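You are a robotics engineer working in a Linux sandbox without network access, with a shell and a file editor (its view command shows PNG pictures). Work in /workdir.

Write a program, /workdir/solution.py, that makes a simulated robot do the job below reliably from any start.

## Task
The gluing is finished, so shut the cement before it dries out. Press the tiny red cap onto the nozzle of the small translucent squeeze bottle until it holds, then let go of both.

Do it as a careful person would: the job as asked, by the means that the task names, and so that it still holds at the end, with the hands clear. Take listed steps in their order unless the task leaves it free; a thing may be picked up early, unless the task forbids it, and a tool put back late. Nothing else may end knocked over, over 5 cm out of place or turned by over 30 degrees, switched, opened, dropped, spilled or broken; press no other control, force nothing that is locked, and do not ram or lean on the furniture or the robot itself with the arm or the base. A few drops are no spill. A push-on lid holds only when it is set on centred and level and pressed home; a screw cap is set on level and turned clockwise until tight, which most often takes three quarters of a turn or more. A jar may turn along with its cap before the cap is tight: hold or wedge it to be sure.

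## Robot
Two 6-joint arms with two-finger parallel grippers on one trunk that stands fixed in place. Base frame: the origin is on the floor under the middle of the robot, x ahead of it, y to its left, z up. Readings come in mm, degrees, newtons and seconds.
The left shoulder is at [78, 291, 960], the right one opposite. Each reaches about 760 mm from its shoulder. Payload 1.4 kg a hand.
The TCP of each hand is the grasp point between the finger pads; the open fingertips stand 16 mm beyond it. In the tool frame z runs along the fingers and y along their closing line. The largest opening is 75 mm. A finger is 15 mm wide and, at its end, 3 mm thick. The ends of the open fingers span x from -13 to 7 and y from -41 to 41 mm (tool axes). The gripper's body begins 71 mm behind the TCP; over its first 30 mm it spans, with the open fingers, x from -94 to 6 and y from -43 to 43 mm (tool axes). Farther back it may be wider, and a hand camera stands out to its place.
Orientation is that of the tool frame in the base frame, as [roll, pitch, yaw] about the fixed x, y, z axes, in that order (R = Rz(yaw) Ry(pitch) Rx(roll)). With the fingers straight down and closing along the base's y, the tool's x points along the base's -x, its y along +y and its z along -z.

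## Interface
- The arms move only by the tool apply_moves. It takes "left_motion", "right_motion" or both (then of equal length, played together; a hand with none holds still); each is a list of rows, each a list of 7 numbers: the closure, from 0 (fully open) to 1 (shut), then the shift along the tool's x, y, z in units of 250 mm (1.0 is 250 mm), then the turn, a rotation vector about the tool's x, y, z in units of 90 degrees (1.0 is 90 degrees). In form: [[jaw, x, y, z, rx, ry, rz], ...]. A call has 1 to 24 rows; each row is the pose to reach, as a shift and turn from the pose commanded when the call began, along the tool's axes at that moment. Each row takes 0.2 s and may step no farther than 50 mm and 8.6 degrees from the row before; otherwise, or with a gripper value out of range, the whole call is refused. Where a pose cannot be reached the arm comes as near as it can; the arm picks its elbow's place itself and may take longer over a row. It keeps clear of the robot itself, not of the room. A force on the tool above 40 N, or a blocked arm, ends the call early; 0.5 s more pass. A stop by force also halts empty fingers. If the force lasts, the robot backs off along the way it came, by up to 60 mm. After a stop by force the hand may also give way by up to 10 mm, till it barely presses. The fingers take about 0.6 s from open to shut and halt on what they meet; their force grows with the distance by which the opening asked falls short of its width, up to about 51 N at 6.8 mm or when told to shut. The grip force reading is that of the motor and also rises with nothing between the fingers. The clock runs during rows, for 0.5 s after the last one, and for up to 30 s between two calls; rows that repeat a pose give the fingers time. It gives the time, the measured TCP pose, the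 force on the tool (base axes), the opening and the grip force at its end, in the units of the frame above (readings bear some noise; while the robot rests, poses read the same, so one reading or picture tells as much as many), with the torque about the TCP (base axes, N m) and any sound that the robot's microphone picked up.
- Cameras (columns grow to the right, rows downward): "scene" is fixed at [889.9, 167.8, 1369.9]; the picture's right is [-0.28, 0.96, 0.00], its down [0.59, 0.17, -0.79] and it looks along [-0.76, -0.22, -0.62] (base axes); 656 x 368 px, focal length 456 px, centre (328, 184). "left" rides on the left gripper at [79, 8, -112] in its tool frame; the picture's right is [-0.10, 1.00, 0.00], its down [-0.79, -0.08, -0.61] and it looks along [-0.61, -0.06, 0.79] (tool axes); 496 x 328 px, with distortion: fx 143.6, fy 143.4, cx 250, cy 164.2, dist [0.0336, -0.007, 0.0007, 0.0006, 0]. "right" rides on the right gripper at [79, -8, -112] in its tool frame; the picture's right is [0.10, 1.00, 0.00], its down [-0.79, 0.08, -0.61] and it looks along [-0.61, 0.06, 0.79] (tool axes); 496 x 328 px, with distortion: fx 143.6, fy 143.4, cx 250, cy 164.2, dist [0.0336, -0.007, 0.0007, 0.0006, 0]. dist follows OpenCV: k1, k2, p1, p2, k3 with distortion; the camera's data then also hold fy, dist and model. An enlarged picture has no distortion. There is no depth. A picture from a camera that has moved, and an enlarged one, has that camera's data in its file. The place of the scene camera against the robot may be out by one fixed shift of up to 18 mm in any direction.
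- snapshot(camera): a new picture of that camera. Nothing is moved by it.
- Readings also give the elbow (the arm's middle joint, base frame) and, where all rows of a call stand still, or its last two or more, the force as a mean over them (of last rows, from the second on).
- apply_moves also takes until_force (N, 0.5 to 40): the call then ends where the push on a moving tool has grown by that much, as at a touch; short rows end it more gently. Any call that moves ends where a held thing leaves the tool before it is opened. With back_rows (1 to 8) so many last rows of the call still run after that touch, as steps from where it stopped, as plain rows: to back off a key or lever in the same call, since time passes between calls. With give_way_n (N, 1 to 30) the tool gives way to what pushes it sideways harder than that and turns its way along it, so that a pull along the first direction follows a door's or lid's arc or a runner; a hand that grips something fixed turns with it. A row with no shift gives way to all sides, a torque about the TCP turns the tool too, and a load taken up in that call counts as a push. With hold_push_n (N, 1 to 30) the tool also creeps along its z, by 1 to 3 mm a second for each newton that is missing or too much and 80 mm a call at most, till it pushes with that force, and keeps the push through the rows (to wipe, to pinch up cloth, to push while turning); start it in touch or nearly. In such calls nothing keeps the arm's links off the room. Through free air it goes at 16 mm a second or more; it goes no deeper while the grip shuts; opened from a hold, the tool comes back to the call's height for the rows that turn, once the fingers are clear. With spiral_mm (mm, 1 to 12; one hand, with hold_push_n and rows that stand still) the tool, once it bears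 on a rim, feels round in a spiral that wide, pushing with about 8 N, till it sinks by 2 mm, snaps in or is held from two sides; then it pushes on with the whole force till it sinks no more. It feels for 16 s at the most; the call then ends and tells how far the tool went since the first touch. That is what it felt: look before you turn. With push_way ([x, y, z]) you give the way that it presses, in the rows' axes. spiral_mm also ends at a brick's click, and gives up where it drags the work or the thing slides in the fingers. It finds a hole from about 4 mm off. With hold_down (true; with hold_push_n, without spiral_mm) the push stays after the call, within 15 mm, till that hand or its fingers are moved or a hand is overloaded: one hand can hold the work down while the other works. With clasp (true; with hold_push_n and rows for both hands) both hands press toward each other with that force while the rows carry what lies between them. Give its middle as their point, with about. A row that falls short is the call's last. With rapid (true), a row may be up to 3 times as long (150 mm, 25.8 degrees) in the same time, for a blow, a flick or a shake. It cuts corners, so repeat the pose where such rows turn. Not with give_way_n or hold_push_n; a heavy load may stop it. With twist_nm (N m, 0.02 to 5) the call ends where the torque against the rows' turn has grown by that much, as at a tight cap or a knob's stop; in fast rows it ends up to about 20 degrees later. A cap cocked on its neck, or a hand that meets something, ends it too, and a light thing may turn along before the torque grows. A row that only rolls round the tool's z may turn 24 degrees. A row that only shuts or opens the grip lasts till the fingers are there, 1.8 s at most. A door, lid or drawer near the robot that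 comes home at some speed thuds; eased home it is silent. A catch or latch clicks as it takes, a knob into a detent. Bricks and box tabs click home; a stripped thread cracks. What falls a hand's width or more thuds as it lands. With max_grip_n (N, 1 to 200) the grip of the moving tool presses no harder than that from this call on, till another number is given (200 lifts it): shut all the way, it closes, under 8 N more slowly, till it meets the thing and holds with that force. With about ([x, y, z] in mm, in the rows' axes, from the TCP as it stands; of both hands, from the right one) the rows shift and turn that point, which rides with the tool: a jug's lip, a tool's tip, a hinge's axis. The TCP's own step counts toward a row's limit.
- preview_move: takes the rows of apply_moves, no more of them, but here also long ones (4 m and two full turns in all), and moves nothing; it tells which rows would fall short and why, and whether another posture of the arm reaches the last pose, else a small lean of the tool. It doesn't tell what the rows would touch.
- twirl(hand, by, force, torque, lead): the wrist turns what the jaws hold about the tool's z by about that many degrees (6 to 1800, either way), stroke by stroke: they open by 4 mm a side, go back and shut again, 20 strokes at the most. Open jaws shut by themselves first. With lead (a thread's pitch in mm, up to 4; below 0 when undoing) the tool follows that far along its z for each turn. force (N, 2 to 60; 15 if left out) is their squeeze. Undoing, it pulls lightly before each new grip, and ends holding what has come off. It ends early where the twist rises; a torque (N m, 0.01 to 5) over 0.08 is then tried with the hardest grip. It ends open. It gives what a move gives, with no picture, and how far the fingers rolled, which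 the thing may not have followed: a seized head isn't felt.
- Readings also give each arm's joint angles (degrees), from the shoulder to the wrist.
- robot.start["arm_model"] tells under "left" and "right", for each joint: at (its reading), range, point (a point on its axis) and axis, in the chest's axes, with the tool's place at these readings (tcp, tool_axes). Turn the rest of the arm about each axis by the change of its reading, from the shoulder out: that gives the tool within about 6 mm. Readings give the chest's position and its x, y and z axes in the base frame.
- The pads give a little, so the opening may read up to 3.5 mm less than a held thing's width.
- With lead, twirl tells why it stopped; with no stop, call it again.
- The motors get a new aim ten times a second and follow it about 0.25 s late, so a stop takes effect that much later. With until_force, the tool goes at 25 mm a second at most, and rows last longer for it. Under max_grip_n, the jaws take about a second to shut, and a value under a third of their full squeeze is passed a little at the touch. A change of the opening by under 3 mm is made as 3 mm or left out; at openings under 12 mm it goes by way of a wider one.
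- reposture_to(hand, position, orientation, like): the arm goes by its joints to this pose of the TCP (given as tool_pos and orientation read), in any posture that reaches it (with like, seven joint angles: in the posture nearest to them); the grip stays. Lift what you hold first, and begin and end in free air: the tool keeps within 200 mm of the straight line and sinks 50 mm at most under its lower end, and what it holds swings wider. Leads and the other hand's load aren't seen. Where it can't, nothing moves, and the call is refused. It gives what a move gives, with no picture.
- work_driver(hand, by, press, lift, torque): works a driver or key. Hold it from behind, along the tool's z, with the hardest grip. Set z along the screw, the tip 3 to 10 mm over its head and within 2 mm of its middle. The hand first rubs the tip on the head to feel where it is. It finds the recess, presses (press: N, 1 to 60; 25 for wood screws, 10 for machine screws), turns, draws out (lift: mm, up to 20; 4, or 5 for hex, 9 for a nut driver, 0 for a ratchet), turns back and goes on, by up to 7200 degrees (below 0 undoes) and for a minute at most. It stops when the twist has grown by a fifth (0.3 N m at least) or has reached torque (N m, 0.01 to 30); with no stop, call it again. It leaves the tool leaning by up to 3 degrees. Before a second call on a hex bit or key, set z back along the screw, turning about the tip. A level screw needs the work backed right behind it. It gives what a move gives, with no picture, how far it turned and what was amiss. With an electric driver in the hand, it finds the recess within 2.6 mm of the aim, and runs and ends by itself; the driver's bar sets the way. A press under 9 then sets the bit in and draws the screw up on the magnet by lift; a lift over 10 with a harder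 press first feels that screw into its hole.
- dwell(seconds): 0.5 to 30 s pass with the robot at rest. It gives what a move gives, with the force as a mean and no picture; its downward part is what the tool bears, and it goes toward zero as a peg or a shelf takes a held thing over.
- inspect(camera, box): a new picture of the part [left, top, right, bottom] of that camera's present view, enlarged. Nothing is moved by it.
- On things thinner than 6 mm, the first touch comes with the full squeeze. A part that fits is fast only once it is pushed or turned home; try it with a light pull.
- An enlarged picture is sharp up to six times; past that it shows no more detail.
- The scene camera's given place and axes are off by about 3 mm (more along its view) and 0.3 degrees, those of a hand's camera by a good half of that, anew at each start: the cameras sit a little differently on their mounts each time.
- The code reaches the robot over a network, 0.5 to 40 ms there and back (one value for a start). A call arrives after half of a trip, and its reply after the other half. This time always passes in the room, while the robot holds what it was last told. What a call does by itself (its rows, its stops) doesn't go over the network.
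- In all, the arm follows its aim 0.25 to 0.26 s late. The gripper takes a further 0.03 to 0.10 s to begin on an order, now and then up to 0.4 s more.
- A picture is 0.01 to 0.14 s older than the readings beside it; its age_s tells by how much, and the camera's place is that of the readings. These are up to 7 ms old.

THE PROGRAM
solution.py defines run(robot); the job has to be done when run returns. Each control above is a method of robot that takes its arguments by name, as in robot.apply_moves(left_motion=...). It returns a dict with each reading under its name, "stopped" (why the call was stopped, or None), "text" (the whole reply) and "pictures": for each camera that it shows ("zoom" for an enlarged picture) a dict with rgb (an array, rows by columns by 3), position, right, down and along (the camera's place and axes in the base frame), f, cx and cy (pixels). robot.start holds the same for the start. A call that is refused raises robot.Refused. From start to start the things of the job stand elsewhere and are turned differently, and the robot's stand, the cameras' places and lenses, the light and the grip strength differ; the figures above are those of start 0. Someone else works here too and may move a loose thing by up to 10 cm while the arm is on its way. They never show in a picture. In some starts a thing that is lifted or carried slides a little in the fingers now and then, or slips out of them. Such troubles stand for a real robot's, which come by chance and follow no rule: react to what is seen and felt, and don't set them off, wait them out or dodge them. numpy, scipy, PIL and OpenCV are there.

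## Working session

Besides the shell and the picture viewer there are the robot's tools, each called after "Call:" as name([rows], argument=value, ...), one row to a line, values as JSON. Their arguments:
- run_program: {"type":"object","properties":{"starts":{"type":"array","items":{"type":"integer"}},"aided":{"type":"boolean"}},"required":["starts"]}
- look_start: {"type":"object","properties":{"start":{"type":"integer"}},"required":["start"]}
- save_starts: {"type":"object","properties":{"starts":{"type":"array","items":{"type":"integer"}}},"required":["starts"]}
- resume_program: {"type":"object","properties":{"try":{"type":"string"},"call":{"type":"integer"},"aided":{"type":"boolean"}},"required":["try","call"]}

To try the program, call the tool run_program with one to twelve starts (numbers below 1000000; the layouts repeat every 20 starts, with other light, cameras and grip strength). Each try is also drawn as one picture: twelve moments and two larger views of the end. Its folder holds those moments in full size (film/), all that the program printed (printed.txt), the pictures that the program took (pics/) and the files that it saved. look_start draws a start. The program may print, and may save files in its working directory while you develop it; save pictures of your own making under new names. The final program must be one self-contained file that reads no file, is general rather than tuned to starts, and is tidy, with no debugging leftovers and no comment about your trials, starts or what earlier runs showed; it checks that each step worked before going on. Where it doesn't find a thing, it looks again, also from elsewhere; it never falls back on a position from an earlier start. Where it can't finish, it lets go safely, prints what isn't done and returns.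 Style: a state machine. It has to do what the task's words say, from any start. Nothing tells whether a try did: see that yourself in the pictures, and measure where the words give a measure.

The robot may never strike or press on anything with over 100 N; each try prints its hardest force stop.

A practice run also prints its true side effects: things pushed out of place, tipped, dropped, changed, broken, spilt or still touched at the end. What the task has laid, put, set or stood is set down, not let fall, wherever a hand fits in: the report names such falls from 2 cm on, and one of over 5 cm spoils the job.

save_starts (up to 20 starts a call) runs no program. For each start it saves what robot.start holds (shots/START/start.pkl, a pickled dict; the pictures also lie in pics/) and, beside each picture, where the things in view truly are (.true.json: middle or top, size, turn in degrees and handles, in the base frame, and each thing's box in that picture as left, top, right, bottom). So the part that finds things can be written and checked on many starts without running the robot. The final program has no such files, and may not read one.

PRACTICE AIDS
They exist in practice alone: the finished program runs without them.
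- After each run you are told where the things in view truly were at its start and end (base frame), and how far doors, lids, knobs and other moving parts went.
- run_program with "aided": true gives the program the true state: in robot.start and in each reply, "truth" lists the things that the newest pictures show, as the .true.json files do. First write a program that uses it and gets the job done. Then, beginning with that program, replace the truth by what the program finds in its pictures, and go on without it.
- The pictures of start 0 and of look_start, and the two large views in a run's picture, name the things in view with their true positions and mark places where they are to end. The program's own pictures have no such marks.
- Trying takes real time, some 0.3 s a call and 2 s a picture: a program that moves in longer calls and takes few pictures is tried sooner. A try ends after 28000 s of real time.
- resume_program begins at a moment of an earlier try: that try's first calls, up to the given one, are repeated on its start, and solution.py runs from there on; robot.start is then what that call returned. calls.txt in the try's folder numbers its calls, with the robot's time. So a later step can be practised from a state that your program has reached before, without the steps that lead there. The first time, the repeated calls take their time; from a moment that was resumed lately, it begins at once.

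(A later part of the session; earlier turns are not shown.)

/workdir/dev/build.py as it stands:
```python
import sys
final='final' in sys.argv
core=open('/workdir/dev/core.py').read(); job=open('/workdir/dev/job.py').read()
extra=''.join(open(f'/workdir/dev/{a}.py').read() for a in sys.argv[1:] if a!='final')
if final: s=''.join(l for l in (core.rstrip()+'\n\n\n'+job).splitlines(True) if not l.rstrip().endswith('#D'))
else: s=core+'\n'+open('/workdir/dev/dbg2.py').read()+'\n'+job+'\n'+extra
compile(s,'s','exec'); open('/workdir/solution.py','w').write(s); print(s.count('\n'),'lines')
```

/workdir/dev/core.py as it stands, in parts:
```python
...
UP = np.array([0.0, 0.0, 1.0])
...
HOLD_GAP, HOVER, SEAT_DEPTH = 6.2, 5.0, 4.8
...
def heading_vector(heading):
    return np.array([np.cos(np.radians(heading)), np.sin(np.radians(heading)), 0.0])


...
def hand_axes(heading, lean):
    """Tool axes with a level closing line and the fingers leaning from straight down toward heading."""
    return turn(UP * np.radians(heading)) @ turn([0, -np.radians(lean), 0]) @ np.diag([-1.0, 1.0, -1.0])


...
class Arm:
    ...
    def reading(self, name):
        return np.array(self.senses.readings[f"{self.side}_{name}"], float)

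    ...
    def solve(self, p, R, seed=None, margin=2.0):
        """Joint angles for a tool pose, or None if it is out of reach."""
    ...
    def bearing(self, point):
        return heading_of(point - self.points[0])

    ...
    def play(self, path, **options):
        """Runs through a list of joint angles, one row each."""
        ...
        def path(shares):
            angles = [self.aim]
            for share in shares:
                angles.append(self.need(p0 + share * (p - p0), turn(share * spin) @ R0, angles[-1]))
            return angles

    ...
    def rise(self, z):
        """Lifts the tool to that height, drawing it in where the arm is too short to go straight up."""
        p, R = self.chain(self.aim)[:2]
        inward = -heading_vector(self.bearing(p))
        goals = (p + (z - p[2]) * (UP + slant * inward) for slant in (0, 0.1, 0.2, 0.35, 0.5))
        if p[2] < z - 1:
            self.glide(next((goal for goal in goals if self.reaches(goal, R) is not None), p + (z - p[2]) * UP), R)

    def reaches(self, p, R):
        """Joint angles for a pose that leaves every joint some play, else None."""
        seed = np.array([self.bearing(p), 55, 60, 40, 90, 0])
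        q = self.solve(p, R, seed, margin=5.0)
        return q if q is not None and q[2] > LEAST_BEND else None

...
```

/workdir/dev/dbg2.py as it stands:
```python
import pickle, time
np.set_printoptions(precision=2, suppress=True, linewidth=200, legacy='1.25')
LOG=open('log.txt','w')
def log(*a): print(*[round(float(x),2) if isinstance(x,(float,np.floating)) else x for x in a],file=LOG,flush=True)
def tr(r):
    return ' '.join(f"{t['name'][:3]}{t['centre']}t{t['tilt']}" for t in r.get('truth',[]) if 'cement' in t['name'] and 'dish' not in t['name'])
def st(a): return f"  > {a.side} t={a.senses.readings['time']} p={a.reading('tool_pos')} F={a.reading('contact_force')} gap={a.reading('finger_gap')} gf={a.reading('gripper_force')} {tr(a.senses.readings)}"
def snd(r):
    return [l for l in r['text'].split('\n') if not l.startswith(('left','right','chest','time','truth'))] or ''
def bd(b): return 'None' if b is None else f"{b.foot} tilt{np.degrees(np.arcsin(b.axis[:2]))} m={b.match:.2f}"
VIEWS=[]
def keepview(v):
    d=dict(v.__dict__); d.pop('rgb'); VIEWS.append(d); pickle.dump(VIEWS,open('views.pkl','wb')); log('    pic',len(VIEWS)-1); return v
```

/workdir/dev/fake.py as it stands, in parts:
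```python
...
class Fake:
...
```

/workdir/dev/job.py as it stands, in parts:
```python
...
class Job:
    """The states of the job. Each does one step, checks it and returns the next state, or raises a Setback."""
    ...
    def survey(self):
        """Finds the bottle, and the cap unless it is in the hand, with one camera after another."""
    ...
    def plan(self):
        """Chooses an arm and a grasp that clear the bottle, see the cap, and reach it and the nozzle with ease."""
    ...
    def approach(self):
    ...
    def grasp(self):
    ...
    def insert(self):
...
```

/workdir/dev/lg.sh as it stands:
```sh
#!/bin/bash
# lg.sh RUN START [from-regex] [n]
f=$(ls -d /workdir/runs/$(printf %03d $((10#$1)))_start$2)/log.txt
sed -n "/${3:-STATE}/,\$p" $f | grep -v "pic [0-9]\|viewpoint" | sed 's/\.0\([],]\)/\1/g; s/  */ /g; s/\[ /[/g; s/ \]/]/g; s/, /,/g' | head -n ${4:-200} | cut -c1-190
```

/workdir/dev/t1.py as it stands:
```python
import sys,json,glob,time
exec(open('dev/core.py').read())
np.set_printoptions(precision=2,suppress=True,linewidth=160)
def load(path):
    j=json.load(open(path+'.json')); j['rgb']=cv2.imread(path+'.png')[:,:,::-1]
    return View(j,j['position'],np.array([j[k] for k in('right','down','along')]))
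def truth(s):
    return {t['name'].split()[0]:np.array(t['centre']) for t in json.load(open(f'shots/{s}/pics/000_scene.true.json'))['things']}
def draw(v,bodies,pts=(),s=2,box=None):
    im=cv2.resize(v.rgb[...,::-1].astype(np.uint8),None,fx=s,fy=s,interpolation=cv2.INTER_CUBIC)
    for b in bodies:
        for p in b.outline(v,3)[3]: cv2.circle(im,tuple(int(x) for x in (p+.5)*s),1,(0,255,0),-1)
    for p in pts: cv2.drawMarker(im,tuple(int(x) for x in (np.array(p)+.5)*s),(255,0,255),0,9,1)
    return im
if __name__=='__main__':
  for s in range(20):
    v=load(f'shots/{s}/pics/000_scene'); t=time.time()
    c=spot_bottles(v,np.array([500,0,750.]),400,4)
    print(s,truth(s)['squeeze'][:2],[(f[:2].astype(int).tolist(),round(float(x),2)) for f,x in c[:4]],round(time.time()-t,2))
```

```bash
cd /workdir && for d in runs/041_start*; do echo $d $(grep -o "gap=[0-9.]* gf=[0-9.]*" $d/log.txt | awk -F'[= ]' '$2>3 && $2<9' | sed 's/gap=//; s/ gf=/\//' | tr '\n' ' '); done | cut -c1-260; echo; dev/lg.sh 41 242 "STATE grasp" 120 | grep -v "^ *bore\|^ *bottle\|elbow" | cut -c1-175 | head -90
```

```text
runs/041_start220 7.2/8.8 7.2/8.8 7.2/7.9 6.6/5.0 6.6/4.9 6.3/3.5 6.3/3.6 6.3/3.7 6.3/2.9 6.3/3.4 6.3/3.3 6.3/3.2 6.3/3.4 6.3/3.6 6.3/3.4 6.3/3.4 5.2/51.6 5.2/50.6 5.2/50.8
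runs/041_start221 6.6/41.5 6.6/41.6 6.6/40.9 6.4/42.0 6.4/41.4 6.4/41.8 6.4/42.2 6.4/41.5 6.4/41.5 6.4/41.2 6.4/42.2 6.4/40.8
runs/041_start222 7.3/8.6 7.3/9.0 7.3/8.7 7.3/9.0 7.3/9.2 7.3/8.6 7.3/8.9 7.3/8.8 7.3/9.1 7.3/8.8 7.6/10.3
runs/041_start229 7.2/8.3 7.2/8.8 7.2/8.4 7.2/8.4 7.2/9.0 7.2/8.2 7.2/8.2 7.2/8.7 7.2/8.5 7.2/8.2 7.2/8.3 7.2/8.2 7.2/7.9 7.2/8.5
runs/041_start232 7.8/8.0 7.8/8.2 7.5/11.9 7.5/11.5 7.5/11.5 7.5/11.3 7.5/11.5 7.5/11.7 7.5/11.2 6.8/53.3 6.8/53.1
runs/041_start242 7.5/10.8 7.5/11.6 7.5/10.7 5.4/0.0 5.4/0.1 7.8/35.9 7.8/35.7
runs/041_start249 5.8/40.9 5.8/41.2 5.8/41.5 5.8/41.1 5.8/41.0 5.8/40.7 5.8/41.1 5.8/40.6 5.8/41.1 5.8/41.2 5.8/40.4
runs/041_start252 6.9/39.7 6.9/40.1 6.9/40.1 6.9/40.3 6.9/40.9 6.9/40.3 6.9/39.8 6.8/39.9 6.8/39.6 6.8/39.8 6.8/40.0 6.8/39.7
runs/041_start269 7.6/8.6 7.6/8.4 7.6/9.3 7.6/9.2 7.6/8.8 7.6/8.4 7.6/8.3 7.6/9.0 7.6/8.6 7.6/8.4 7.6/8.9
runs/041_start272 7.0/38.5 7.0/37.8 7.0/38.4 7.0/37.9 7.0/37.7 7.0/37.6 7.0/37.5 7.0/37.7 7.0/38.1 7.0/37.9
runs/041_start289 7.4/7.4 7.4/8.0 7.4/8.3 7.4/7.9 7.4/8.4 7.4/8.3 7.4/8.3 7.4/8.1 7.4/8.3 7.6/8.4 7.8/10.4
runs/041_start292 7.3/8.1 7.3/8.6 7.3/7.6 7.3/8.2 7.3/7.9 7.3/8.1 7.3/8.6 7.3/8.3 7.3/7.9 7.3/8.3 7.3/8.1 7.3/7.5 7.3/8.1

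STATE grasp
 > right t=17.2 p=[558.5 -57.2 801.7] F=[-6.2 -2.8 0.5] gap=21.8 gf=0.1 squ[475,2,791]t0 red[573,-49,756]t0 
 cap right [573.88 -51.36 748.18] tilt[1.88 0.67] m=1.00
 > right t=20.0 p=[571.5 -52.7 784.1] F=[-1. -0.5 0.8] gap=21.8 gf=0.0 squ[475,2,791]t0 red[573,-49,756]t0 
 cap right [572.96 -50.38 748.44] tilt[1.57 0.54] m=1.00
grasp [-1.04 1.27 -16.64] [-0.51 -0.27 -2.89]
 > right t=23.0 p=[569.5 -50.7 767.8] F=[-1.2 -1.1 1.] gap=21.8 gf=0.0 squ[475,2,791]t0 red[573,-49,756]t0 
 cap right [574.78 -49.18 747.62] tilt[0.99 0.48] m=0.85
grasp [1.97 -1.16 -1.14] [0.04 -1.57 -3.21]
 > right t=25.7 p=[571.5 -51.7 766.6] F=[-3.5 -2.5 0.1] gap=21.8 gf=0.1 squ[475,2,791]t0 red[573,-49,756]t0 
 cap right [575.21 -49.5 747.45] tilt[0.97 0.25] m=0.86
grasp [0.85 0.11 -0.13] [0.1 -0.03 -2.98]
 > right t=26.9 p=[571.6 -51.8 766.6] F=[-2.8 -1.2 0.6] gap=7.5 gf=10.8 squ[475,2,791]t0 red[573,-50,757]t3 
 > right t=28.3 p=[566.6 -54. 777.4] F=[-0.3 -0.5 -2.7] gap=7.5 gf=11.6 squ[475,2,791]t0 red[568,-52,766]t3 
hold [7. 0.04 18.03] [-0.24 -0.08 -0.22] 2.39 [569.95 -52.09 758.44] tilt[3.57 -1.1] m=0.59
STATE carry
pose 0.0 lean 35.43
 > right t=31.3 p=[568.4 -52.1 877.7] F=[0.6 -1.1 -3.3] gap=7.5 gf=10.7 squ[475,2,791]t0 red[570,-51,866]t3 
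 > right t=34.1 p=[458.6 0.8 894.1] F=[-0.2 -0.2 0.2] gap=5.4 gf=0.0 squ[475,2,791]t0 red[448,-82,754]t96 ['stopped in row 10 (right hand): the held thing left the tool; the c
still > right t=34.9 p=[458.7 0.6 894.1] F=[0.1 0.1 0.1] gap=5.4 gf=0.1 squ[475,2,791]t0 red[448,-82,754]t96
SETBACK the right arm stopped short 
STATE recover
STATE release
 > right t=36.0 p=[458.8 0.5 894.1] F=[0. 0. -0.2] gap=22.4 gf=0.0 squ[475,2,791]t0 red[448,-82,754]t96 
STATE verify
STATE survey
 > right t=40.7 p=[264.2 -299.4 998.8] F=[2.6 0.1 1.3] gap=22.4 gf=0.1 squ[475,2,791]t0 red[448,-82,754]t96 
 cap scene [438.5 -64.16 759.72] tilt[34.48 -54.89] m=1.00
survey [435.05 -65. 754.7] tilt[34.37 -54.65] m=1.00 [465.03 14.02 750.] tilt[0. 0.] m=0.89
STATE plan
plan [5.5 0. 304.69 -30.]
STATE approach
 > right t=46.0 p=[290.3 -156.5 910.3] F=[1.5 -0.9 1.1] gap=74.8 gf=0.1 squ[475,2,791]t0 red[448,-82,754]t96 
 > right t=49.4 p=[335.8 -112.9 912.4] F=[-4.9 -0.3 0.1] gap=21.8 gf=0.0 squ[475,2,791]t0 red[448,-82,754]t96 
 > right t=52.7 p=[409.4 -94.3 891.6] F=[-4.2 -1.2 -0.2] gap=21.8 gf=0.0 squ[475,2,791]t0 red[448,-82,754]t96 
SETBACK the cap isn't where it was 
STATE recover
STATE release
 > right t=53.7 p=[409.5 -94.3 891.6] F=[-3.9 0.6 0.4] gap=21.8 gf=0.0 squ[475,2,791]t0 red[448,-82,754]t96 
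STATE verify
STATE survey
 > right t=57.0 p=[349.9 -197.5 958.3] F=[3. 1.1 0.1] gap=21.8 gf=0.0 squ[475,2,791]t0 red[448,-82,754]t96 
 > right t=60.4 p=[262.8 -297.6 998.3] F=[2.9 1.2 1.2] gap=21.8 gf=0.1 squ[475,2,791]t0 red[448,-82,754]t96 
 cap scene [439.09 -64.02 760.57] tilt[34.47 -54.89] m=1.00
survey [435.05 -65. 754.7] tilt[34.36 -54.66] m=1.00 [465.04 14.03 750.] tilt[0. 0.] m=0.90
STATE plan
plan [10.5 0. 304.68 -30.]
STATE approach
 > right t=65.7 p=[292.3 -155.9 911.6] F=[1.3 -0.7 0.4] gap=75.1 gf=0.0 squ[475,2,791]t0 red[448,-82,754]t96 
 > right t=69.0 p=[336.2 -113.2 910.1] F=[-2.9 -0.4 -0.5] gap=21.8 gf=0.1 squ[475,2,791]t0 red[448,-82,754]t96 
 > right t=72.4 p=[409.6 -95.4 892.2] F=[-5.2 -0.7 0.9] gap=21.8 gf=0.0 squ[475,2,791]t0 red[448,-82,754]t96 
SETBACK the cap isn't where it was 
STATE recover
STATE release
 > right t=73.3 p=[409.7 -95.4 892.2] F=[-5.5 -0.6 0.2] gap=21.8 gf=0.1 squ[475,2,791]t0 red[448,-82,754]t96 
STATE verify
STATE survey
 > right t=76.7 p=[349.1 -198.1 959.5] F=[2.5 0.8 0.2] gap=21.8 gf=0.0 squ[475,2,791]t0 red[448,-82,754]t96 
 > right t=80.0 p=[263.2 -298.2 999.] F=[2.4 1.3 0.7] gap=21.8 gf=0.1 squ[475,2,791]t0 red[448,-82,754]t96 
 cap scene [438.6 -64.14 759.85] tilt[34.52 -54.85] m=1.00
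survey [435.05 -65. 754.7] tilt[34.4 -54.61] m=1.00 [465.02 14.03 750.] tilt[0. 0.] m=0.87
STATE plan
plan [15.5 0. 304.72 -30.]
STATE approach
 > right t=85.4 p=[291.7 -156.5 911.3] F=[2.7 1.8 1.2] gap=75.1 gf=0.0 squ[475,2,791]t0 red[448,-82,754]t96 
 > right t=88.7 p=[335.9 -112.9 910.1] F=[-4.1 -1.7 -1.2] gap=21.4 gf=0.1 squ[475,2,791]t0 red[448,-82,754]t96 
 > right t=92.1 p=[409.1 -93.8 892.2] F=[-4.2 -0.3 0.2] gap=21.4 gf=0.1 squ[475,2,791]t0 red[448,-82,754]t96 
SETBACK the cap isn't where it was 
STATE recover
STATE release
 > right t=93.0 p=[409.2 -93.8 892.2] F=[-4.6 -0.8 -0.5] gap=21.4 gf=0.1 squ[475,2,791]t0 red[448,-82,754]t96 
STATE verify
STATE survey
 > right t=96.4 p=[348.7 -198. 958.7] F=[3. 1.1 1.1] gap=21.4 gf=0.0 squ[475,2,791]t0 red[448,-82,754]t96 
 > right t=99.7 p=[263.5 -299.5 999.1] F=[2.8 0.7 1.4] gap=21.4 gf=0.0 squ[475,2,791]t0 red[448,-82,754]t96 
 cap scene [438.95 -64.04 760.36] tilt[34.37 -54.98] m=1.00
survey [435.05 -64.99 754.7] tilt[34.27 -54.75] m=1.00 [465. 14.02 750.] tilt[0. 0.] m=0.89
STATE plan
plan [2.1 0. 124.58 46.]
STATE approach
 > right t=105.0 p=[291.2 -156. 910.9] F=[1.7 0.5 0.1] gap=74.8 gf=0.1 squ[475,2,791]t0 red[448,-82,754]t96 
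 > right t=108.7 p=[324. -145.7 911.6] F=[-4. -1.4 -1.1] gap=22.4 gf=0.1 squ[475,2,791]t0 red[448,-82,754]t96 
 > right t=112.4 p=[365.8 -124.1 904.6] F=[-4.5 -0.3 -0.6] gap=22.4 gf=0.1 squ[475,2,791]t0 red[448,-82,754]t96 
 > right t=116.2 p=[409.2 -94.7 891.4] F=[-4.6 -0.4 -0.6] gap=22.4 gf=0.0 squ[475,2,791]t0 red[448,-82,754]t96 
 cap right [437.17 -82.41 752.43] tilt[34.04 -54.78] m=1.00
STATE grasp
 > right t=119.0 p=[432. -98.3 800.] F=[-4.6 -0.4 1.] gap=22.4 gf=0.1 squ[475,2,791]t0 red[448,-82,754]t96 
 cap right [439.92 -78.1 753.04] tilt[33.5 -54.84] m=0.99
 > right t=121.7 p=[447.5 -89.6 779.9] F=[-4.6 -0.2 0.9] gap=22.4 gf=0.1 squ[475,2,791]t0 red[448,-82,754]t96 
 cap right [441.64 -79.4 754.71] tilt[33.44 -55.83] m=0.99
```

```bash
cd /workdir && dev/lg.sh 41 220 "STATE align" 60 | grep -v "^ *bore\|^ *bottle\|track\|side" | cut -c1-260 | head -24; grep -n "out of reach\|stopped" runs/041_start220/log.txt | cut -c150-700
```

```text
STATE align
pose 0.0 lean 37.18
 > right t=52.9 p=[335.9 47.4 876.8] F=[-1. -1.6 0.9] gap=6.3 gf=3.5 squ[337,43,791]t0 red[334,39,856]t4 ['stopped in row 8 (right hand): the held thing left the tool; the commanded pose is 
still > right t=53.6 p=[335.8 47.5 876.9] F=[-0.3 -0.9 -0.4] gap=6.3 gf=3.6 squ[337,43,791]t0 red[334,39,856]t4
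SETBACK the right arm stopped short 
STATE recover
STATE survey
 > right t=54.9 p=[334.2 45. 881.4] F=[-0.6 0.6 -2.1] gap=6.3 gf=3.7 squ[337,43,791]t0 red[332,36,860]t3 
 > right t=58.3 p=[357.6 -156.2 930.5] F=[-0.6 0.5 -1.9] gap=6.3 gf=2.9 squ[337,43,791]t0 red[349,-160,916]t18 
 > right t=61.6 p=[259.4 -298.9 996.3] F=[1.1 -0.1 -2.4] gap=6.3 gf=3.4 squ[337,43,791]t0 red[250,-296,987]t37 
 > left t=63.3 p=[300.2 192.2 886.] F=[0.6 -0.1 -2.3] gap=0.0 gf=35.8 squ[337,43,791]t0 red[250,-296,987]t37 
 > left t=67.7 p=[260.8 300.9 998.7] F=[-2.6 -0.3 -1.7] gap=0.0 gf=36.3 squ[337,43,791]t0 red[250,-296,987]t37 
STATE carry
pose 0.0 lean 33.62
 > right t=71.1 p=[346.5 -161. 946.1] F=[-1.5 -1.6 0.9] gap=6.3 gf=3.3 squ[337,43,791]t0 
 > right t=74.2 p=[321.1 33.4 904.3] F=[0.7 -0.5 1.3] gap=6.3 gf=3.2 squ[337,43,791]t0 
hold [11.56 0.57 17.49] [1.44 0.3 1.04] 0.28 [320.94 33.78 883.33] tilt[0.07 -0.53] m=0.55
pose 0.0 lean 36.89
 > right t=77.2 p=[335.4 47.7 888.7] F=[-2.3 -3.1 1.1] gap=6.3 gf=3.4 squ[337,43,791]t0 red[334,38,868]t3 
STATE watch
VIEW 23 85 50 32 26.02 113.3
VIEW 23 100 50 32 43.88 113.3
 > left t=80.8 p=[316.5 255.7 920.2] F=[0.5 0.5 0.3] gap=0.0 gf=36.2 squ[337,43,791]t0 red[334,38,868]t3 
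 > left t=84.2 p=[339.3 196.6 865.7] F=[0.1 0.6 1.8] gap=0.0 gf=35.6 squ[337,43,791]t0 red[334,38,868]t3 
ight hand): the held thing left the tool; the commanded pose is now the measured one'] 
```

```bash
cd /workdir && dev/lg.sh 41 242 "t=121.7" 40 | cut -c1-175 | head -28; tail -5 runs/041_start242/calls.txt | cut -c1-250; python3 - <<'E'
import pickle
s=pickle.load(open('/workdir/shots/2/start.pkl','rb'))
print(s['arm_model']['right']['range'], s['arm_model']['right']['at'])
E
cat dev/fake.py | head -60
```

```text
 > right t=121.7 p=[447.5 -89.6 779.9] F=[-4.6 -0.2 0.9] gap=22.4 gf=0.1 squ[475,2,791]t0 red[448,-82,754]t96 
 elbow 67.39 67.79
 cap right [441.64 -79.4 754.71] tilt[33.44 -55.83] m=0.99
grasp [-1.78 -0.73 -14.55] [-0.04 0.37 -2.67]
 > right t=124.5 p=[451.4 -89.3 766.8] F=[-1.5 0.6 0.9] gap=22.4 gf=0.0 squ[475,2,791]t0 red[448,-82,754]t96 
 elbow 67.09 66.78
 cap right [441.72 -78.21 754.7] tilt[33.92 -55.54] m=0.95
grasp [1.18 1.9 -1.32] [-2.26 -0.94 -4.13]
 > right t=127.3 p=[449.6 -89. 766.7] F=[-1. -0.3 1.6] gap=22.4 gf=0.0 squ[475,2,791]t0 red[448,-82,754]t96 
 elbow 67.53 68.18
 cap right [440.61 -76.66 754.36] tilt[34.2 -55.1] m=0.92
grasp [1.78 0.69 -1.68] [-1.43 -0.68 -4.65]
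 > right t=130.1 p=[449.9 -87.4 766.6] F=[0.1 0.7 2.1] gap=22.4 gf=0.1 squ[475,2,791]t0 red[448,-82,754]t96 
 elbow 68.0 67.78
 cap right [440.47 -76.1 754.2] tilt[33.94 -55.38] m=0.90
grasp [1.19 1.64 -1.72] [-2.91 -0.83 -5.41]
 > right t=132.7 p=[449.8 -87.1 766.6] F=[3.7 0.5 2.2] gap=22.4 gf=0.1 squ[475,2,791]t0 red[448,-82,754]t96 
 elbow 68.26 67.81
 cap right [440.7 -76.2 754.3] tilt[33.99 -55.37] m=0.88
grasp [0.63 1.61 -1.63] [-3.39 -0.69 -5.95]
 > right t=135.2 p=[449.2 -87.5 766.8] F=[3.5 -0.7 2.] gap=22.4 gf=0.2 squ[475,2,791]t0 red[448,-82,754]t96 
 elbow 68.59 68.21
 cap right [440.43 -76.42 754.5] tilt[34.01 -55.35] m=0.90
grasp [0.54 1.26 -1.64] [-3.39 -0.66 -6.86]
 > right t=137.8 p=[448.6 -87.5 766.7] F=[-0.6 0. 2.6] gap=22.4 gf=0.1 squ[475,2,791]t0 red[448,-82,754]t96 
 elbow 68.88 68.3
 cap right [440.65 -76.47 754.4] tilt[34.16 -55.21] m=0.92
grasp [0.06 0.54 -1.62] [-3.35 -0.81 -7.23]
95 140.4 s inspect
96 143.0 s apply_moves
97 143.0 s inspect
98 144.3 s apply_moves
99 145.9 s apply_moves
[[-148.0, 173.0], [-88.0, 118.0], [0.0, 0.0], [2.0, 175.0], [-88.0, 88.0], [2.0, 178.0], [-118.0, 118.0]] [27.5, 9.26, 0.0, 92.4, 78.23, 90.27, 27.22]
import pickle
class Fake:
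    def __init__(s,n): s.start=pickle.load(open(f'shots/{n}/start.pkl','rb'))
```

```bash
cd /workdir && dev/lg.sh 41 220 "^grasp" 200 | grep "^ > right\|hold\|grasp\|STATE\|SETB\|press\|insert" | cut -c1-150 | sed 's/F=\[[^]]*\] //' | head -48; dev/lg.sh 41 222 "STATE insert" 14 | grep "^ > \|hold\|STATE\|press\|insert"| cut -c1-170;  dev/lg.sh 41 229 "STATE insert" 30 | grep "^ > \|hold\|STATE\|press\|insert"| cut -c1-170
```

```text
grasp [-2.25 1.1 -14.92] [-0.13 -0.99 -1.95]
 > right t=22.9 p=[571.7 -45.7 776.2] gap=21.8 gf=0.1 squ[337,43,791]t0 red[573,-49,756]t0 
grasp [0.13 1.42 -1.17] [-0.95 -0.46 -2.45]
 > right t=25.5 p=[571.4 -44.5 776.9] gap=21.8 gf=0.1 squ[337,43,791]t0 red[573,-49,756]t0 
grasp [0.02 0.21 -2.29] [-0.69 -0.55 -4.06]
 > right t=28.1 p=[571.8 -44. 776.2] gap=21.8 gf=0.0 squ[337,43,791]t0 red[573,-49,756]t0 
grasp [-0.11 0.1 -1.66] [-0.97 -1.02 -4.41]
 > right t=30.7 p=[573.3 -42.7 773.6] gap=21.8 gf=0.0 squ[337,43,791]t0 red[573,-49,756]t0 
grasp [-2.12 0.06 1.07] [-2.21 -2.01 -2.26]
 > right t=31.8 p=[572.9 -42.9 773.3] gap=7.2 gf=8.8 squ[337,43,791]t0 red[572,-50,756]t0 
 > right t=33.2 p=[567. -47. 786.] gap=7.2 gf=8.8 squ[337,43,791]t0 red[565,-53,768]t2 
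hold [9.04 -0.04 15.65] [0.12 -0.02 -0.] 0.02 [568.05 -47.19 767.96] tilt[-0.25 2.35] m=0.93
STATE carry
 > right t=36.0 p=[569.2 -45.7 877.5] gap=7.2 gf=7.9 squ[337,43,791]t0 red[568,-52,860]t2 
 > right t=40.5 p=[322.6 32.8 897.1] gap=6.6 gf=5.0 squ[337,43,791]t0 red[321,24,878]t6 
hold [10.12 0.27 16.46] [1.08 0.3 0.81] 0.97 [322.64 33.37 877.79] tilt[1.05 -0.05] m=0.59
 > right t=43.9 p=[336. 48. 889.] gap=6.6 gf=4.9 squ[337,43,791]t0 red[335,40,869]t2 
STATE watch
STATE align
 > right t=52.9 p=[335.9 47.4 876.8] gap=6.3 gf=3.5 squ[337,43,791]t0 red[334,39,856]t4 ['stopped in row 8 (right hand): the held thi
SETBACK the right arm stopped short 
STATE recover
STATE survey
 > right t=54.9 p=[334.2 45. 881.4] gap=6.3 gf=3.7 squ[337,43,791]t0 red[332,36,860]t3 
 > right t=58.3 p=[357.6 -156.2 930.5] gap=6.3 gf=2.9 squ[337,43,791]t0 red[349,-160,916]t18 
 > right t=61.6 p=[259.4 -298.9 996.3] gap=6.3 gf=3.4 squ[337,43,791]t0 red[250,-296,987]t37 
STATE carry
 > right t=71.1 p=[346.5 -161. 946.1] gap=6.3 gf=3.3 squ[337,43,791]t0 
 > right t=74.2 p=[321.1 33.4 904.3] gap=6.3 gf=3.2 squ[337,43,791]t0 
hold [11.56 0.57 17.49] [1.44 0.3 1.04] 0.28 [320.94 33.78 883.33] tilt[0.07 -0.53] m=0.55
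 > right t=77.2 p=[335.4 47.7 888.7] gap=6.3 gf=3.4 squ[337,43,791]t0 red[334,38,868]t3 
STATE watch
STATE align
 > right t=88.2 p=[336.4 49.5 875.4] gap=6.3 gf=3.6 squ[337,43,791]t0 red[334,41,855]t2 
hold [11.58 0.66 17.4] [0.02 0.09 -0.09] 2.37 [337.41 50.37 854.53] tilt[-1.53 -3.28] m=0.78
 > right t=91.8 p=[339.9 52.7 864.3] gap=6.3 gf=3.4 squ[337,43,791]t0 red[338,43,843]t0 
hold [11.58 0.66 17.29] [-0. 0. -0.11] 0.24 [341.5 52.96 843.54] tilt[-3.82 -1.88] m=0.84
STATE insert
 > right t=95.5 p=[339.3 52.3 855.9] gap=6.3 gf=3.4 squ[337,43,791]t0 red[338,43,835]t0 
hold [11.53 0.57 17.25] [-0.05 -0.09 -0.04] 1.12 [340.79 52.3 835.2] tilt[-4.18 -0.62] m=0.80
insert [0.33 -0.24 -4.12]
STATE press
 > right t=96.8 p=[339.7 52.5 855.9] gap=5.2 gf=51.6 squ[337,43,792]t0 red[338,43,835]t0 
 > right t=102.2 p=[340.1 53.7 856.] gap=5.2 gf=50.6 squ[338,44,792]t1 red[338,44,836]t0 
press 7 [0.4 1.2 0.1]
 > right t=107.5 p=[339.7 53.3 854.9] gap=5.2 gf=50.8 squ[338,44,792]t0 red[338,44,834]t0 ['heard: snap'] 
press 10 [0. 0.8 -1.]
STATE release
STATE insert
 > right t=56.3 p=[472.1 -4.2 845.4] F=[-4.1 -1.4 2.] gap=7.3 gf=8.8 squ[475,2,791]t0 red[475,2,835]t1 
hold [6.01 -0.32 16.68] [-0.03 0.05 0.04] 0.71 [475.73 -1.55 828.25] tilt[-0.09 -1.44] m=0.69
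insert [-0.08 -0.02 -4.19]
STATE press
 > right t=62.2 p=[472.4 -4.1 845.4] F=[-3.6 -2.1 2.3] gap=7.3 gf=9.1 squ[475,2,791]t0 red[475,2,835]t1 
 > right t=67.6 p=[473.9 -2.6 845.6] F=[-1. -0.7 4.] gap=7.3 gf=8.8 squ[476,2,792]t1 red[477,3,836]t1 
press 7 [1.5 1.5 0.2]
 > right t=72.9 p=[473. -2.8 842.8] F=[-1.5 -1. 2.1] gap=7.6 gf=10.3 squ[476,2,792]t1 red[477,3,834]t1 ['heard: snap'] 
press 10 [0.6 1.3 -2.6]
STATE insert
 > left t=67.4 p=[603.5 102.6 857.4] F=[0.2 0. 2.7] gap=7.2 gf=8.3 squ[613,101,791]t0 red[613,101,835]t1 
hold [9.4 0.14 18.21] [-0.06 0.02 -0.01] 0.18 [611.25 98.8 838.81] tilt[-3.97 4.67] m=0.73
insert [0.67 -0.07 -4.34]
STATE press
 > left t=73.4 p=[603.7 102.6 857.4] F=[-0.1 -0.9 2.6] gap=7.2 gf=8.2 squ[613,101,791]t0 red[613,101,835]t1 
 > left t=78.7 p=[604.1 101.6 857.8] F=[2.1 -0.8 1.2] gap=7.2 gf=7.9 squ[613,101,792]t0 red[614,101,836]t2 
press 7 [0.4 -1. 0.4]
 > left t=84.0 p=[602.3 102.4 853.3] F=[-1. 1.1 1.9] gap=7.2 gf=8.5 squ[614,100,792]t1 red[614,101,834]t1 ['heard: snap'] 
press 10 [-1.4 -0.2 -4.1]
STATE release
 > left t=85.2 p=[602.2 102.4 853.2] F=[-0.6 1. 0.6] gap=40.0 gf=0.0 squ[614,100,791]t0 red[614,100,834]t0 
 > left t=86.3 p=[602.4 102.1 854.] F=[0.6 0.3 -2.8] gap=40.0 gf=0.1 squ[614,100,791]t0 red[614,100,834]t0 
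 > left t=87.7 p=[601.9 102.5 870.8] F=[-0.2 -0.1 -1.1] gap=40.0 gf=0.1 squ[614,100,791]t0 red[614,100,834]t0 
STATE verify
STATE retire
 > right t=92.2 p=[507.4 -196. 970.4] F=[6. 1.8 2.4] gap=0.0 gf=36.7 squ[614,100,791]t0 red[614,100,834]t0 
 > right t=95.9 p=[262.3 -298.3 998.4] F=[3.6 1.3 0.9] gap=0.0 gf=36.7 squ[614,100,791]t0 red[614,100,834]t0 
 > left t=97.0 p=[601.8 103. 877.6] F=[-0.1 -0.6 -2.3] gap=40.0 gf=0.1 squ[614,100,791]t0 red[614,100,834]t0 
 > left t=100.8 p=[463.1 226.8 933.3] F=[4.2 -1.3 -0.6] gap=40.0 gf=0.0 squ[614,100,791]t0 red[614,100,834]t0 
 > left t=104.5 p=[261.4 298.8 997.7] F=[2. -1.1 0.1] gap=40.0 gf=0.1 squ[614,100,791]t0 red[614,100,834]t0 
```

```bash
cd /workdir && cat > dev/x9.py <<'E'
def run(robot):
    job=Job(robot); job.survey(); job.plan(); job.approach(); a=job.worker
    def rd(): return f"{a.reading('finger_gap')}/{a.reading('gripper_force')}"
    out=[]
    for g in (7,6.2,6.2,5.5,5,4,3,2):
        a.grip(22); a.grip(g); out.append(f"{g}:{rd()}")
    log('EMPTY',*out); a.grip(22)
    class Stop(Exception): pass
    grip=a.grip
    def g2(gap): raise Stop
    a.grip=g2
    try: job.grasp()
    except Stop: pass
    out=[]
    for g in (6.6,6.6,6.2,6.2,5.6,5.6,5,5,4,4):
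        grip(g); out.append(f"{g}:{rd()}"); grip(16)
    log('CAP',*out)
    out=[]
    for g,f in ((0,12),(0,12),(0,7),(0,7),(5,12),(5,12),(3,12),(3,12)):
        a.gap=g; a.play([a.aim]*2,max_grip_n=f); out.append(f"{g},{f}:{rd()}"); grip(16)
    log('MAX',*out); grip(40); a.rise(880)
E
python3 dev/build.py x9
```

```text
1275 lines
```

Call:
run_program(starts=[221,3,4,5], aided=true)

```text
start 221: the program crashed; ended at 46 s after 42 calls; force stops 0; side effects: glue cap is still touched; picture: runs/042_start221/film.png
truly, at the start (base frame, mm): squeeze bottle of plastic cement middle [409.0, -22.0, 791.0], turned 127.0 degrees; square yellow-rimmed tray middle [469.0, 346.0, 760.0], turned -42.0 degrees; red cap of the cement bottle middle [573.0, -49.0, 756.0], turned -45.0 degrees
truly, at the end (base frame, mm): squeeze bottle of plastic cement middle [409.0, -22.0, 791.0], turned 127.0 degrees; red cap of the cement bottle middle [574.0, -50.0, 756.0], turned -45.0 degrees; clear cement dish middle [762.0, 66.0, 753.0], turned -45.0 degrees; black-headed moulding middle [844.0, -85.0, 754.0], turned 105.0 degrees; black-headed moulding middle [851.0, -145.0, 754.0], turned -115.0 degrees; square yellow-rimmed tray middle [469.0, 346.0, 760.0], turned -42.0 degrees; gas lighter middle [897.0, 113.0, 755.0], turned 157.0 degrees
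Traceback (most recent call last):
  File "solution.py", line 1270, in run
    grip(g); out.append(f"{g}:{rd()}"); grip(16)
    ~~~~^^^
  File "solution.py", line 607, in grip
    self.play([self.aim] * 2)
    ~~~~~~~~~^^^^^^^^^^^^^^^^
  File "solution.py", line 533, in play
    raise Setback(f"the {self.side} arm stopped short")
<run_path>.Setback: the right arm stopped short

start 3: the program ran to its end; ended at 94 s after 76 calls; force stops 0; side effects: none; picture: runs/042_start3/film.png
truly, at the start (base frame, mm): squeeze bottle of plastic cement middle [556.0, 19.0, 791.0], turned 150.0 degrees; square yellow-rimmed tray middle [504.0, 381.0, 760.0], turned -42.0 degrees; red cap of the cement bottle middle [608.0, -14.0, 756.0], turned -45.0 degrees
truly, at the end (base frame, mm): squeeze bottle of plastic cement middle [556.0, 19.0, 791.0], turned 150.0 degrees; red cap of the cement bottle middle [608.0, -11.0, 756.0], turned -32.0 degrees; cone peg middle [729.0, 29.0, 752.0], turned -165.0 degrees; cone peg middle [732.0, 54.0, 752.0], turned -25.0 degrees; cone peg middle [747.0, 23.0, 752.0], turned 15.0 degrees; cone peg middle [743.0, 38.0, 752.0], turned -155.0 degrees; cone peg middle [752.0, 6.0, 752.0], turned 115.0 degrees; cone peg middle [742.0, 65.0, 752.0], turned 55.0 degrees; cone peg middle [757.0, 43.0, 752.0], turned 35.0 degrees; cone peg middle [761.0, 27.0, 752.0], turned 70.0 degrees; cone peg middle [775.0, 16.0, 752.0], turned -95.0 degrees; cone peg middle [759.0, 64.0, 752.0], turned -75.0 degrees; cone peg middle [769.0, 51.0, 752.0], turned 155.0 degrees; plain-headed moulding middle [723.0, 126.0, 754.0], turned -20.0 degrees; small moulding middle [679.0, 185.0, 752.0], turned -45.0 degrees; small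 moulding middle [701.0, 182.0, 752.0], turned 5.0 degrees

start 4: the program ran to its end; ended at 92 s after 78 calls; force stops 0; side effects: none; picture: runs/042_start4/film.png
truly, at the start (base frame, mm): squeeze bottle of plastic cement middle [342.0, 26.0, 791.0], turned -171.0 degrees; square yellow-rimmed tray middle [433.0, 381.0, 760.0], turned -42.0 degrees; plain-headed moulding middle [653.0, 126.0, 754.0], turned -20.0 degrees
truly, at the end (base frame, mm): squeeze bottle of plastic cement middle [342.0, 26.0, 791.0], turned -171.0 degrees; red cap of the cement bottle middle [539.0, -13.0, 756.0], turned -44.0 degrees; plain-headed moulding middle [653.0, 126.0, 754.0], turned -20.0 degrees; clear cement dish middle [726.0, 101.0, 753.0], turned -45.0 degrees; black-headed moulding middle [809.0, -50.0, 754.0], turned 105.0 degrees; square yellow-rimmed tray middle [433.0, 381.0, 760.0], turned -42.0 degrees; black-headed moulding middle [816.0, -109.0, 754.0], turned -115.0 degrees; gas lighter middle [862.0, 149.0, 755.0], turned 157.0 degrees

start 5: the program crashed; ended at 50 s after 42 calls; force stops 0; side effects: glue cap is still touched; picture: runs/042_start5/film.png
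truly, at the start (base frame, mm): squeeze bottle of plastic cement middle [368.0, 53.0, 791.0], turned -22.0 degrees; square yellow-rimmed tray middle [469.0, 275.0, 760.0], turned -42.0 degrees
truly, at the end (base frame, mm): squeeze bottle of plastic cement middle [368.0, 53.0, 791.0], turned -22.0 degrees; red cap of the cement bottle middle [574.0, -122.0, 756.0], turned -51.0 degrees; plain-headed moulding middle [688.0, 20.0, 754.0], turned -20.0 degrees; clear cement dish middle [762.0, -5.0, 753.0], turned -45.0 degrees; black-headed moulding middle [851.0, -215.0, 754.0], turned -115.0 degrees; square yellow-rimmed tray middle [469.0, 275.0, 760.0], turned -42.0 degrees; gas lighter middle [897.0, 43.0, 755.0], turned 157.0 degrees; sponge middle [339.0, 622.0, 769.0]; mobile phone middle [612.0, 429.0, 754.0], turned 23.0 degrees
Traceback (most recent call last):
  File "solution.py", line 1270, in run
    grip(g); out.append(f"{g}:{rd()}"); grip(16)
    ~~~~^^^
  File "solution.py", line 607, in grip
    self.play([self.aim] * 2)
    ~~~~~~~~~^^^^^^^^^^^^^^^^
  File "solution.py", line 533, in play
    raise Setback(f"the {self.side} arm stopped short")
<run_path>.Setback: the right arm stopped short
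```

```bash
cd /workdir && grep -h "^EMPTY\|^CAP\|^MAX" runs/042_*/log.txt
```

```text
EMPTY 7:6.2/0.1 6.2:6.4/0.1 6.2:7.0/0.0 5.5:6.0/0.1 5:4.2/0.1 4:4.4/0.0 3:3.2/0.0 2:2.2/0.1
EMPTY 7:8.1/0.0 6.2:6.0/0.1 6.2:6.0/0.0 5.5:5.8/0.0 5:5.5/0.0 4:3.0/0.0 3:2.3/0.1 2:2.5/0.0
CAP 6.6:6.9/43.2 6.6:7.6/11.4 6.2:7.1/42.5 6.2:7.6/8.5 5.6:7.6/12.7 5.6:7.4/14.3 5:7.1/14.9 5:7.1/15.8 4:6.9/48.4 4:7.1/21.0
MAX 0,12:6.9/49.6 0,12:7.1/24.2 0,7:6.9/36.9 0,7:6.9/42.1 5,12:6.9/25.0 5,12:7.1/17.6 3,12:6.9/14.0 3,12:6.4/59.1
EMPTY 7:8.0/0.1 6.2:5.9/0.0 6.2:5.6/0.0 5.5:5.2/0.1 5:4.5/0.0 4:4.9/0.1 3:3.8/0.1 2:1.8/0.1
CAP 6.6:7.0/41.8 6.6:7.7/10.1 6.2:7.3/13.2 6.2:6.6/45.4 5.6:7.3/11.0 5.6:7.3/14.7 5:7.0/16.3 5:7.0/16.6 4:6.6/51.3 4:7.0/22.7
MAX 0,12:6.6/42.1 0,12:7.0/26.8 0,7:6.6/40.9 0,7:6.6/45.0 5,12:6.6/44.2 5,12:7.0/22.0 3,12:7.0/20.6 3,12:6.6/39.7
EMPTY 7:7.6/0.1 6.2:6.8/0.1 6.2:5.7/0.1 5.5:5.7/0.1 5:5.3/0.0 4:4.6/0.1 3:3.0/0.0 2:2.3/0.0
```

```bash
cd /workdir
cat dev/t4.py | head -30; cat > dev/q7.py <<'E'
import sys; sys.path.insert(0,'/workdir/dev')
exec(open('/workdir/dev/core.py').read()); exec(open('/workdir/dev/job.py').read())
np.set_printoptions(precision=1,suppress=True)
def log(*a): pass
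from fake import Fake
j=Job(Fake(2)); a=j.arms[0]
for hd in (124.6,):
  R=hand_axes(hd,46); p=np.array([446,-88,760.])
  q=a.reaches(p,R); print(q)
  for slant in (0,.3,.5):
    for h in (25,60,100,130):
        g=p+h*(UP-slant*heading_vector(a.bearing(p)))
        print(slant,h,a.reaches(g,R),a.solve(g,R,q))
E
python3 dev/q7.py; tail -32 runs/041_start242/log.txt | head -14 | cut -c1-200
```

```text
exec(open('dev/t1.py').read().split("if __name__")[0]); exec(open('dev/job.py').read()); sys.path.insert(0,'dev'); from fake import Fake
def log(*a):
    if a[0]=='plan': print(s,job.bottle.foot[:2],job.cap.foot[:2],a[1],'tray',None if job.tray is None else job.tray[job.tray[:,0,1].argmin(),0],T.get('square'))
for s in range(20):
    job=Job(Fake(s)); T=truth(s); job.bottle=Body(BOTTLE,[*T['squeeze'][:2],750])
    if 'red' in T: c=T['red'][:2]
    else:
        v=load(f'shots/{s}/pics/000_scene'); c=min(red_patches(v,lambda px:v.at_height(px,756)),key=lambda p:np.linalg.norm(p-WORK_AREA))[:2]
    job.cap=Body(CAP,[*c,750]); t=time.time(); job.plan()
print(time.time()-t)
for s in range(20,60):
    job=Job(Fake(s)); print(None if job.tray is None else (job.tray[job.tray[:,0,1].argmin(),0]-truth(s).get('square',np.zeros(3))[:2]).round().astype(int).tolist(),end=' ')
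None
0 25 None [  17.6   58.6   67.1   71.1   46.5 -113.7]
0 60 None [  17.6   55.4   64.8   76.5   46.5 -113.7]
0 100 None [  17.6   52.8   60.4   83.6   46.5 -113.7]
0 130 None None
0.3 25 None [  17.4   56.9   70.6   69.5   46.6 -114. ]
0.3 60 None [  17.2   51.1   73.    73.1   46.7 -114.3]
0.3 100 None [  16.8   45.3   74.    78.2   46.8 -114.7]
0.3 130 None [  16.6   41.5   73.7   82.5   46.8 -115.1]
0.5 25 None [  17.3   55.8   72.7   68.6   46.6 -114.1]
0.5 60 None [  16.8   48.5   77.8   71.1   46.8 -114.7]
0.5 100 None [  16.3   41.    81.7   75.4   46.9 -115.5]
0.5 130 None None
STATE survey
SETBACK a pose is out of the right arm's reach 
STATE recover
STATE survey
SETBACK a pose is out of the right arm's reach 
STATE recover
STATE survey
SETBACK a pose is out of the right arm's reach 
STATE recover
STATE survey
SETBACK a pose is out of the right arm's reach 
STATE recover
STATE survey
SETBACK a pose is out of the right arm's reach 
```

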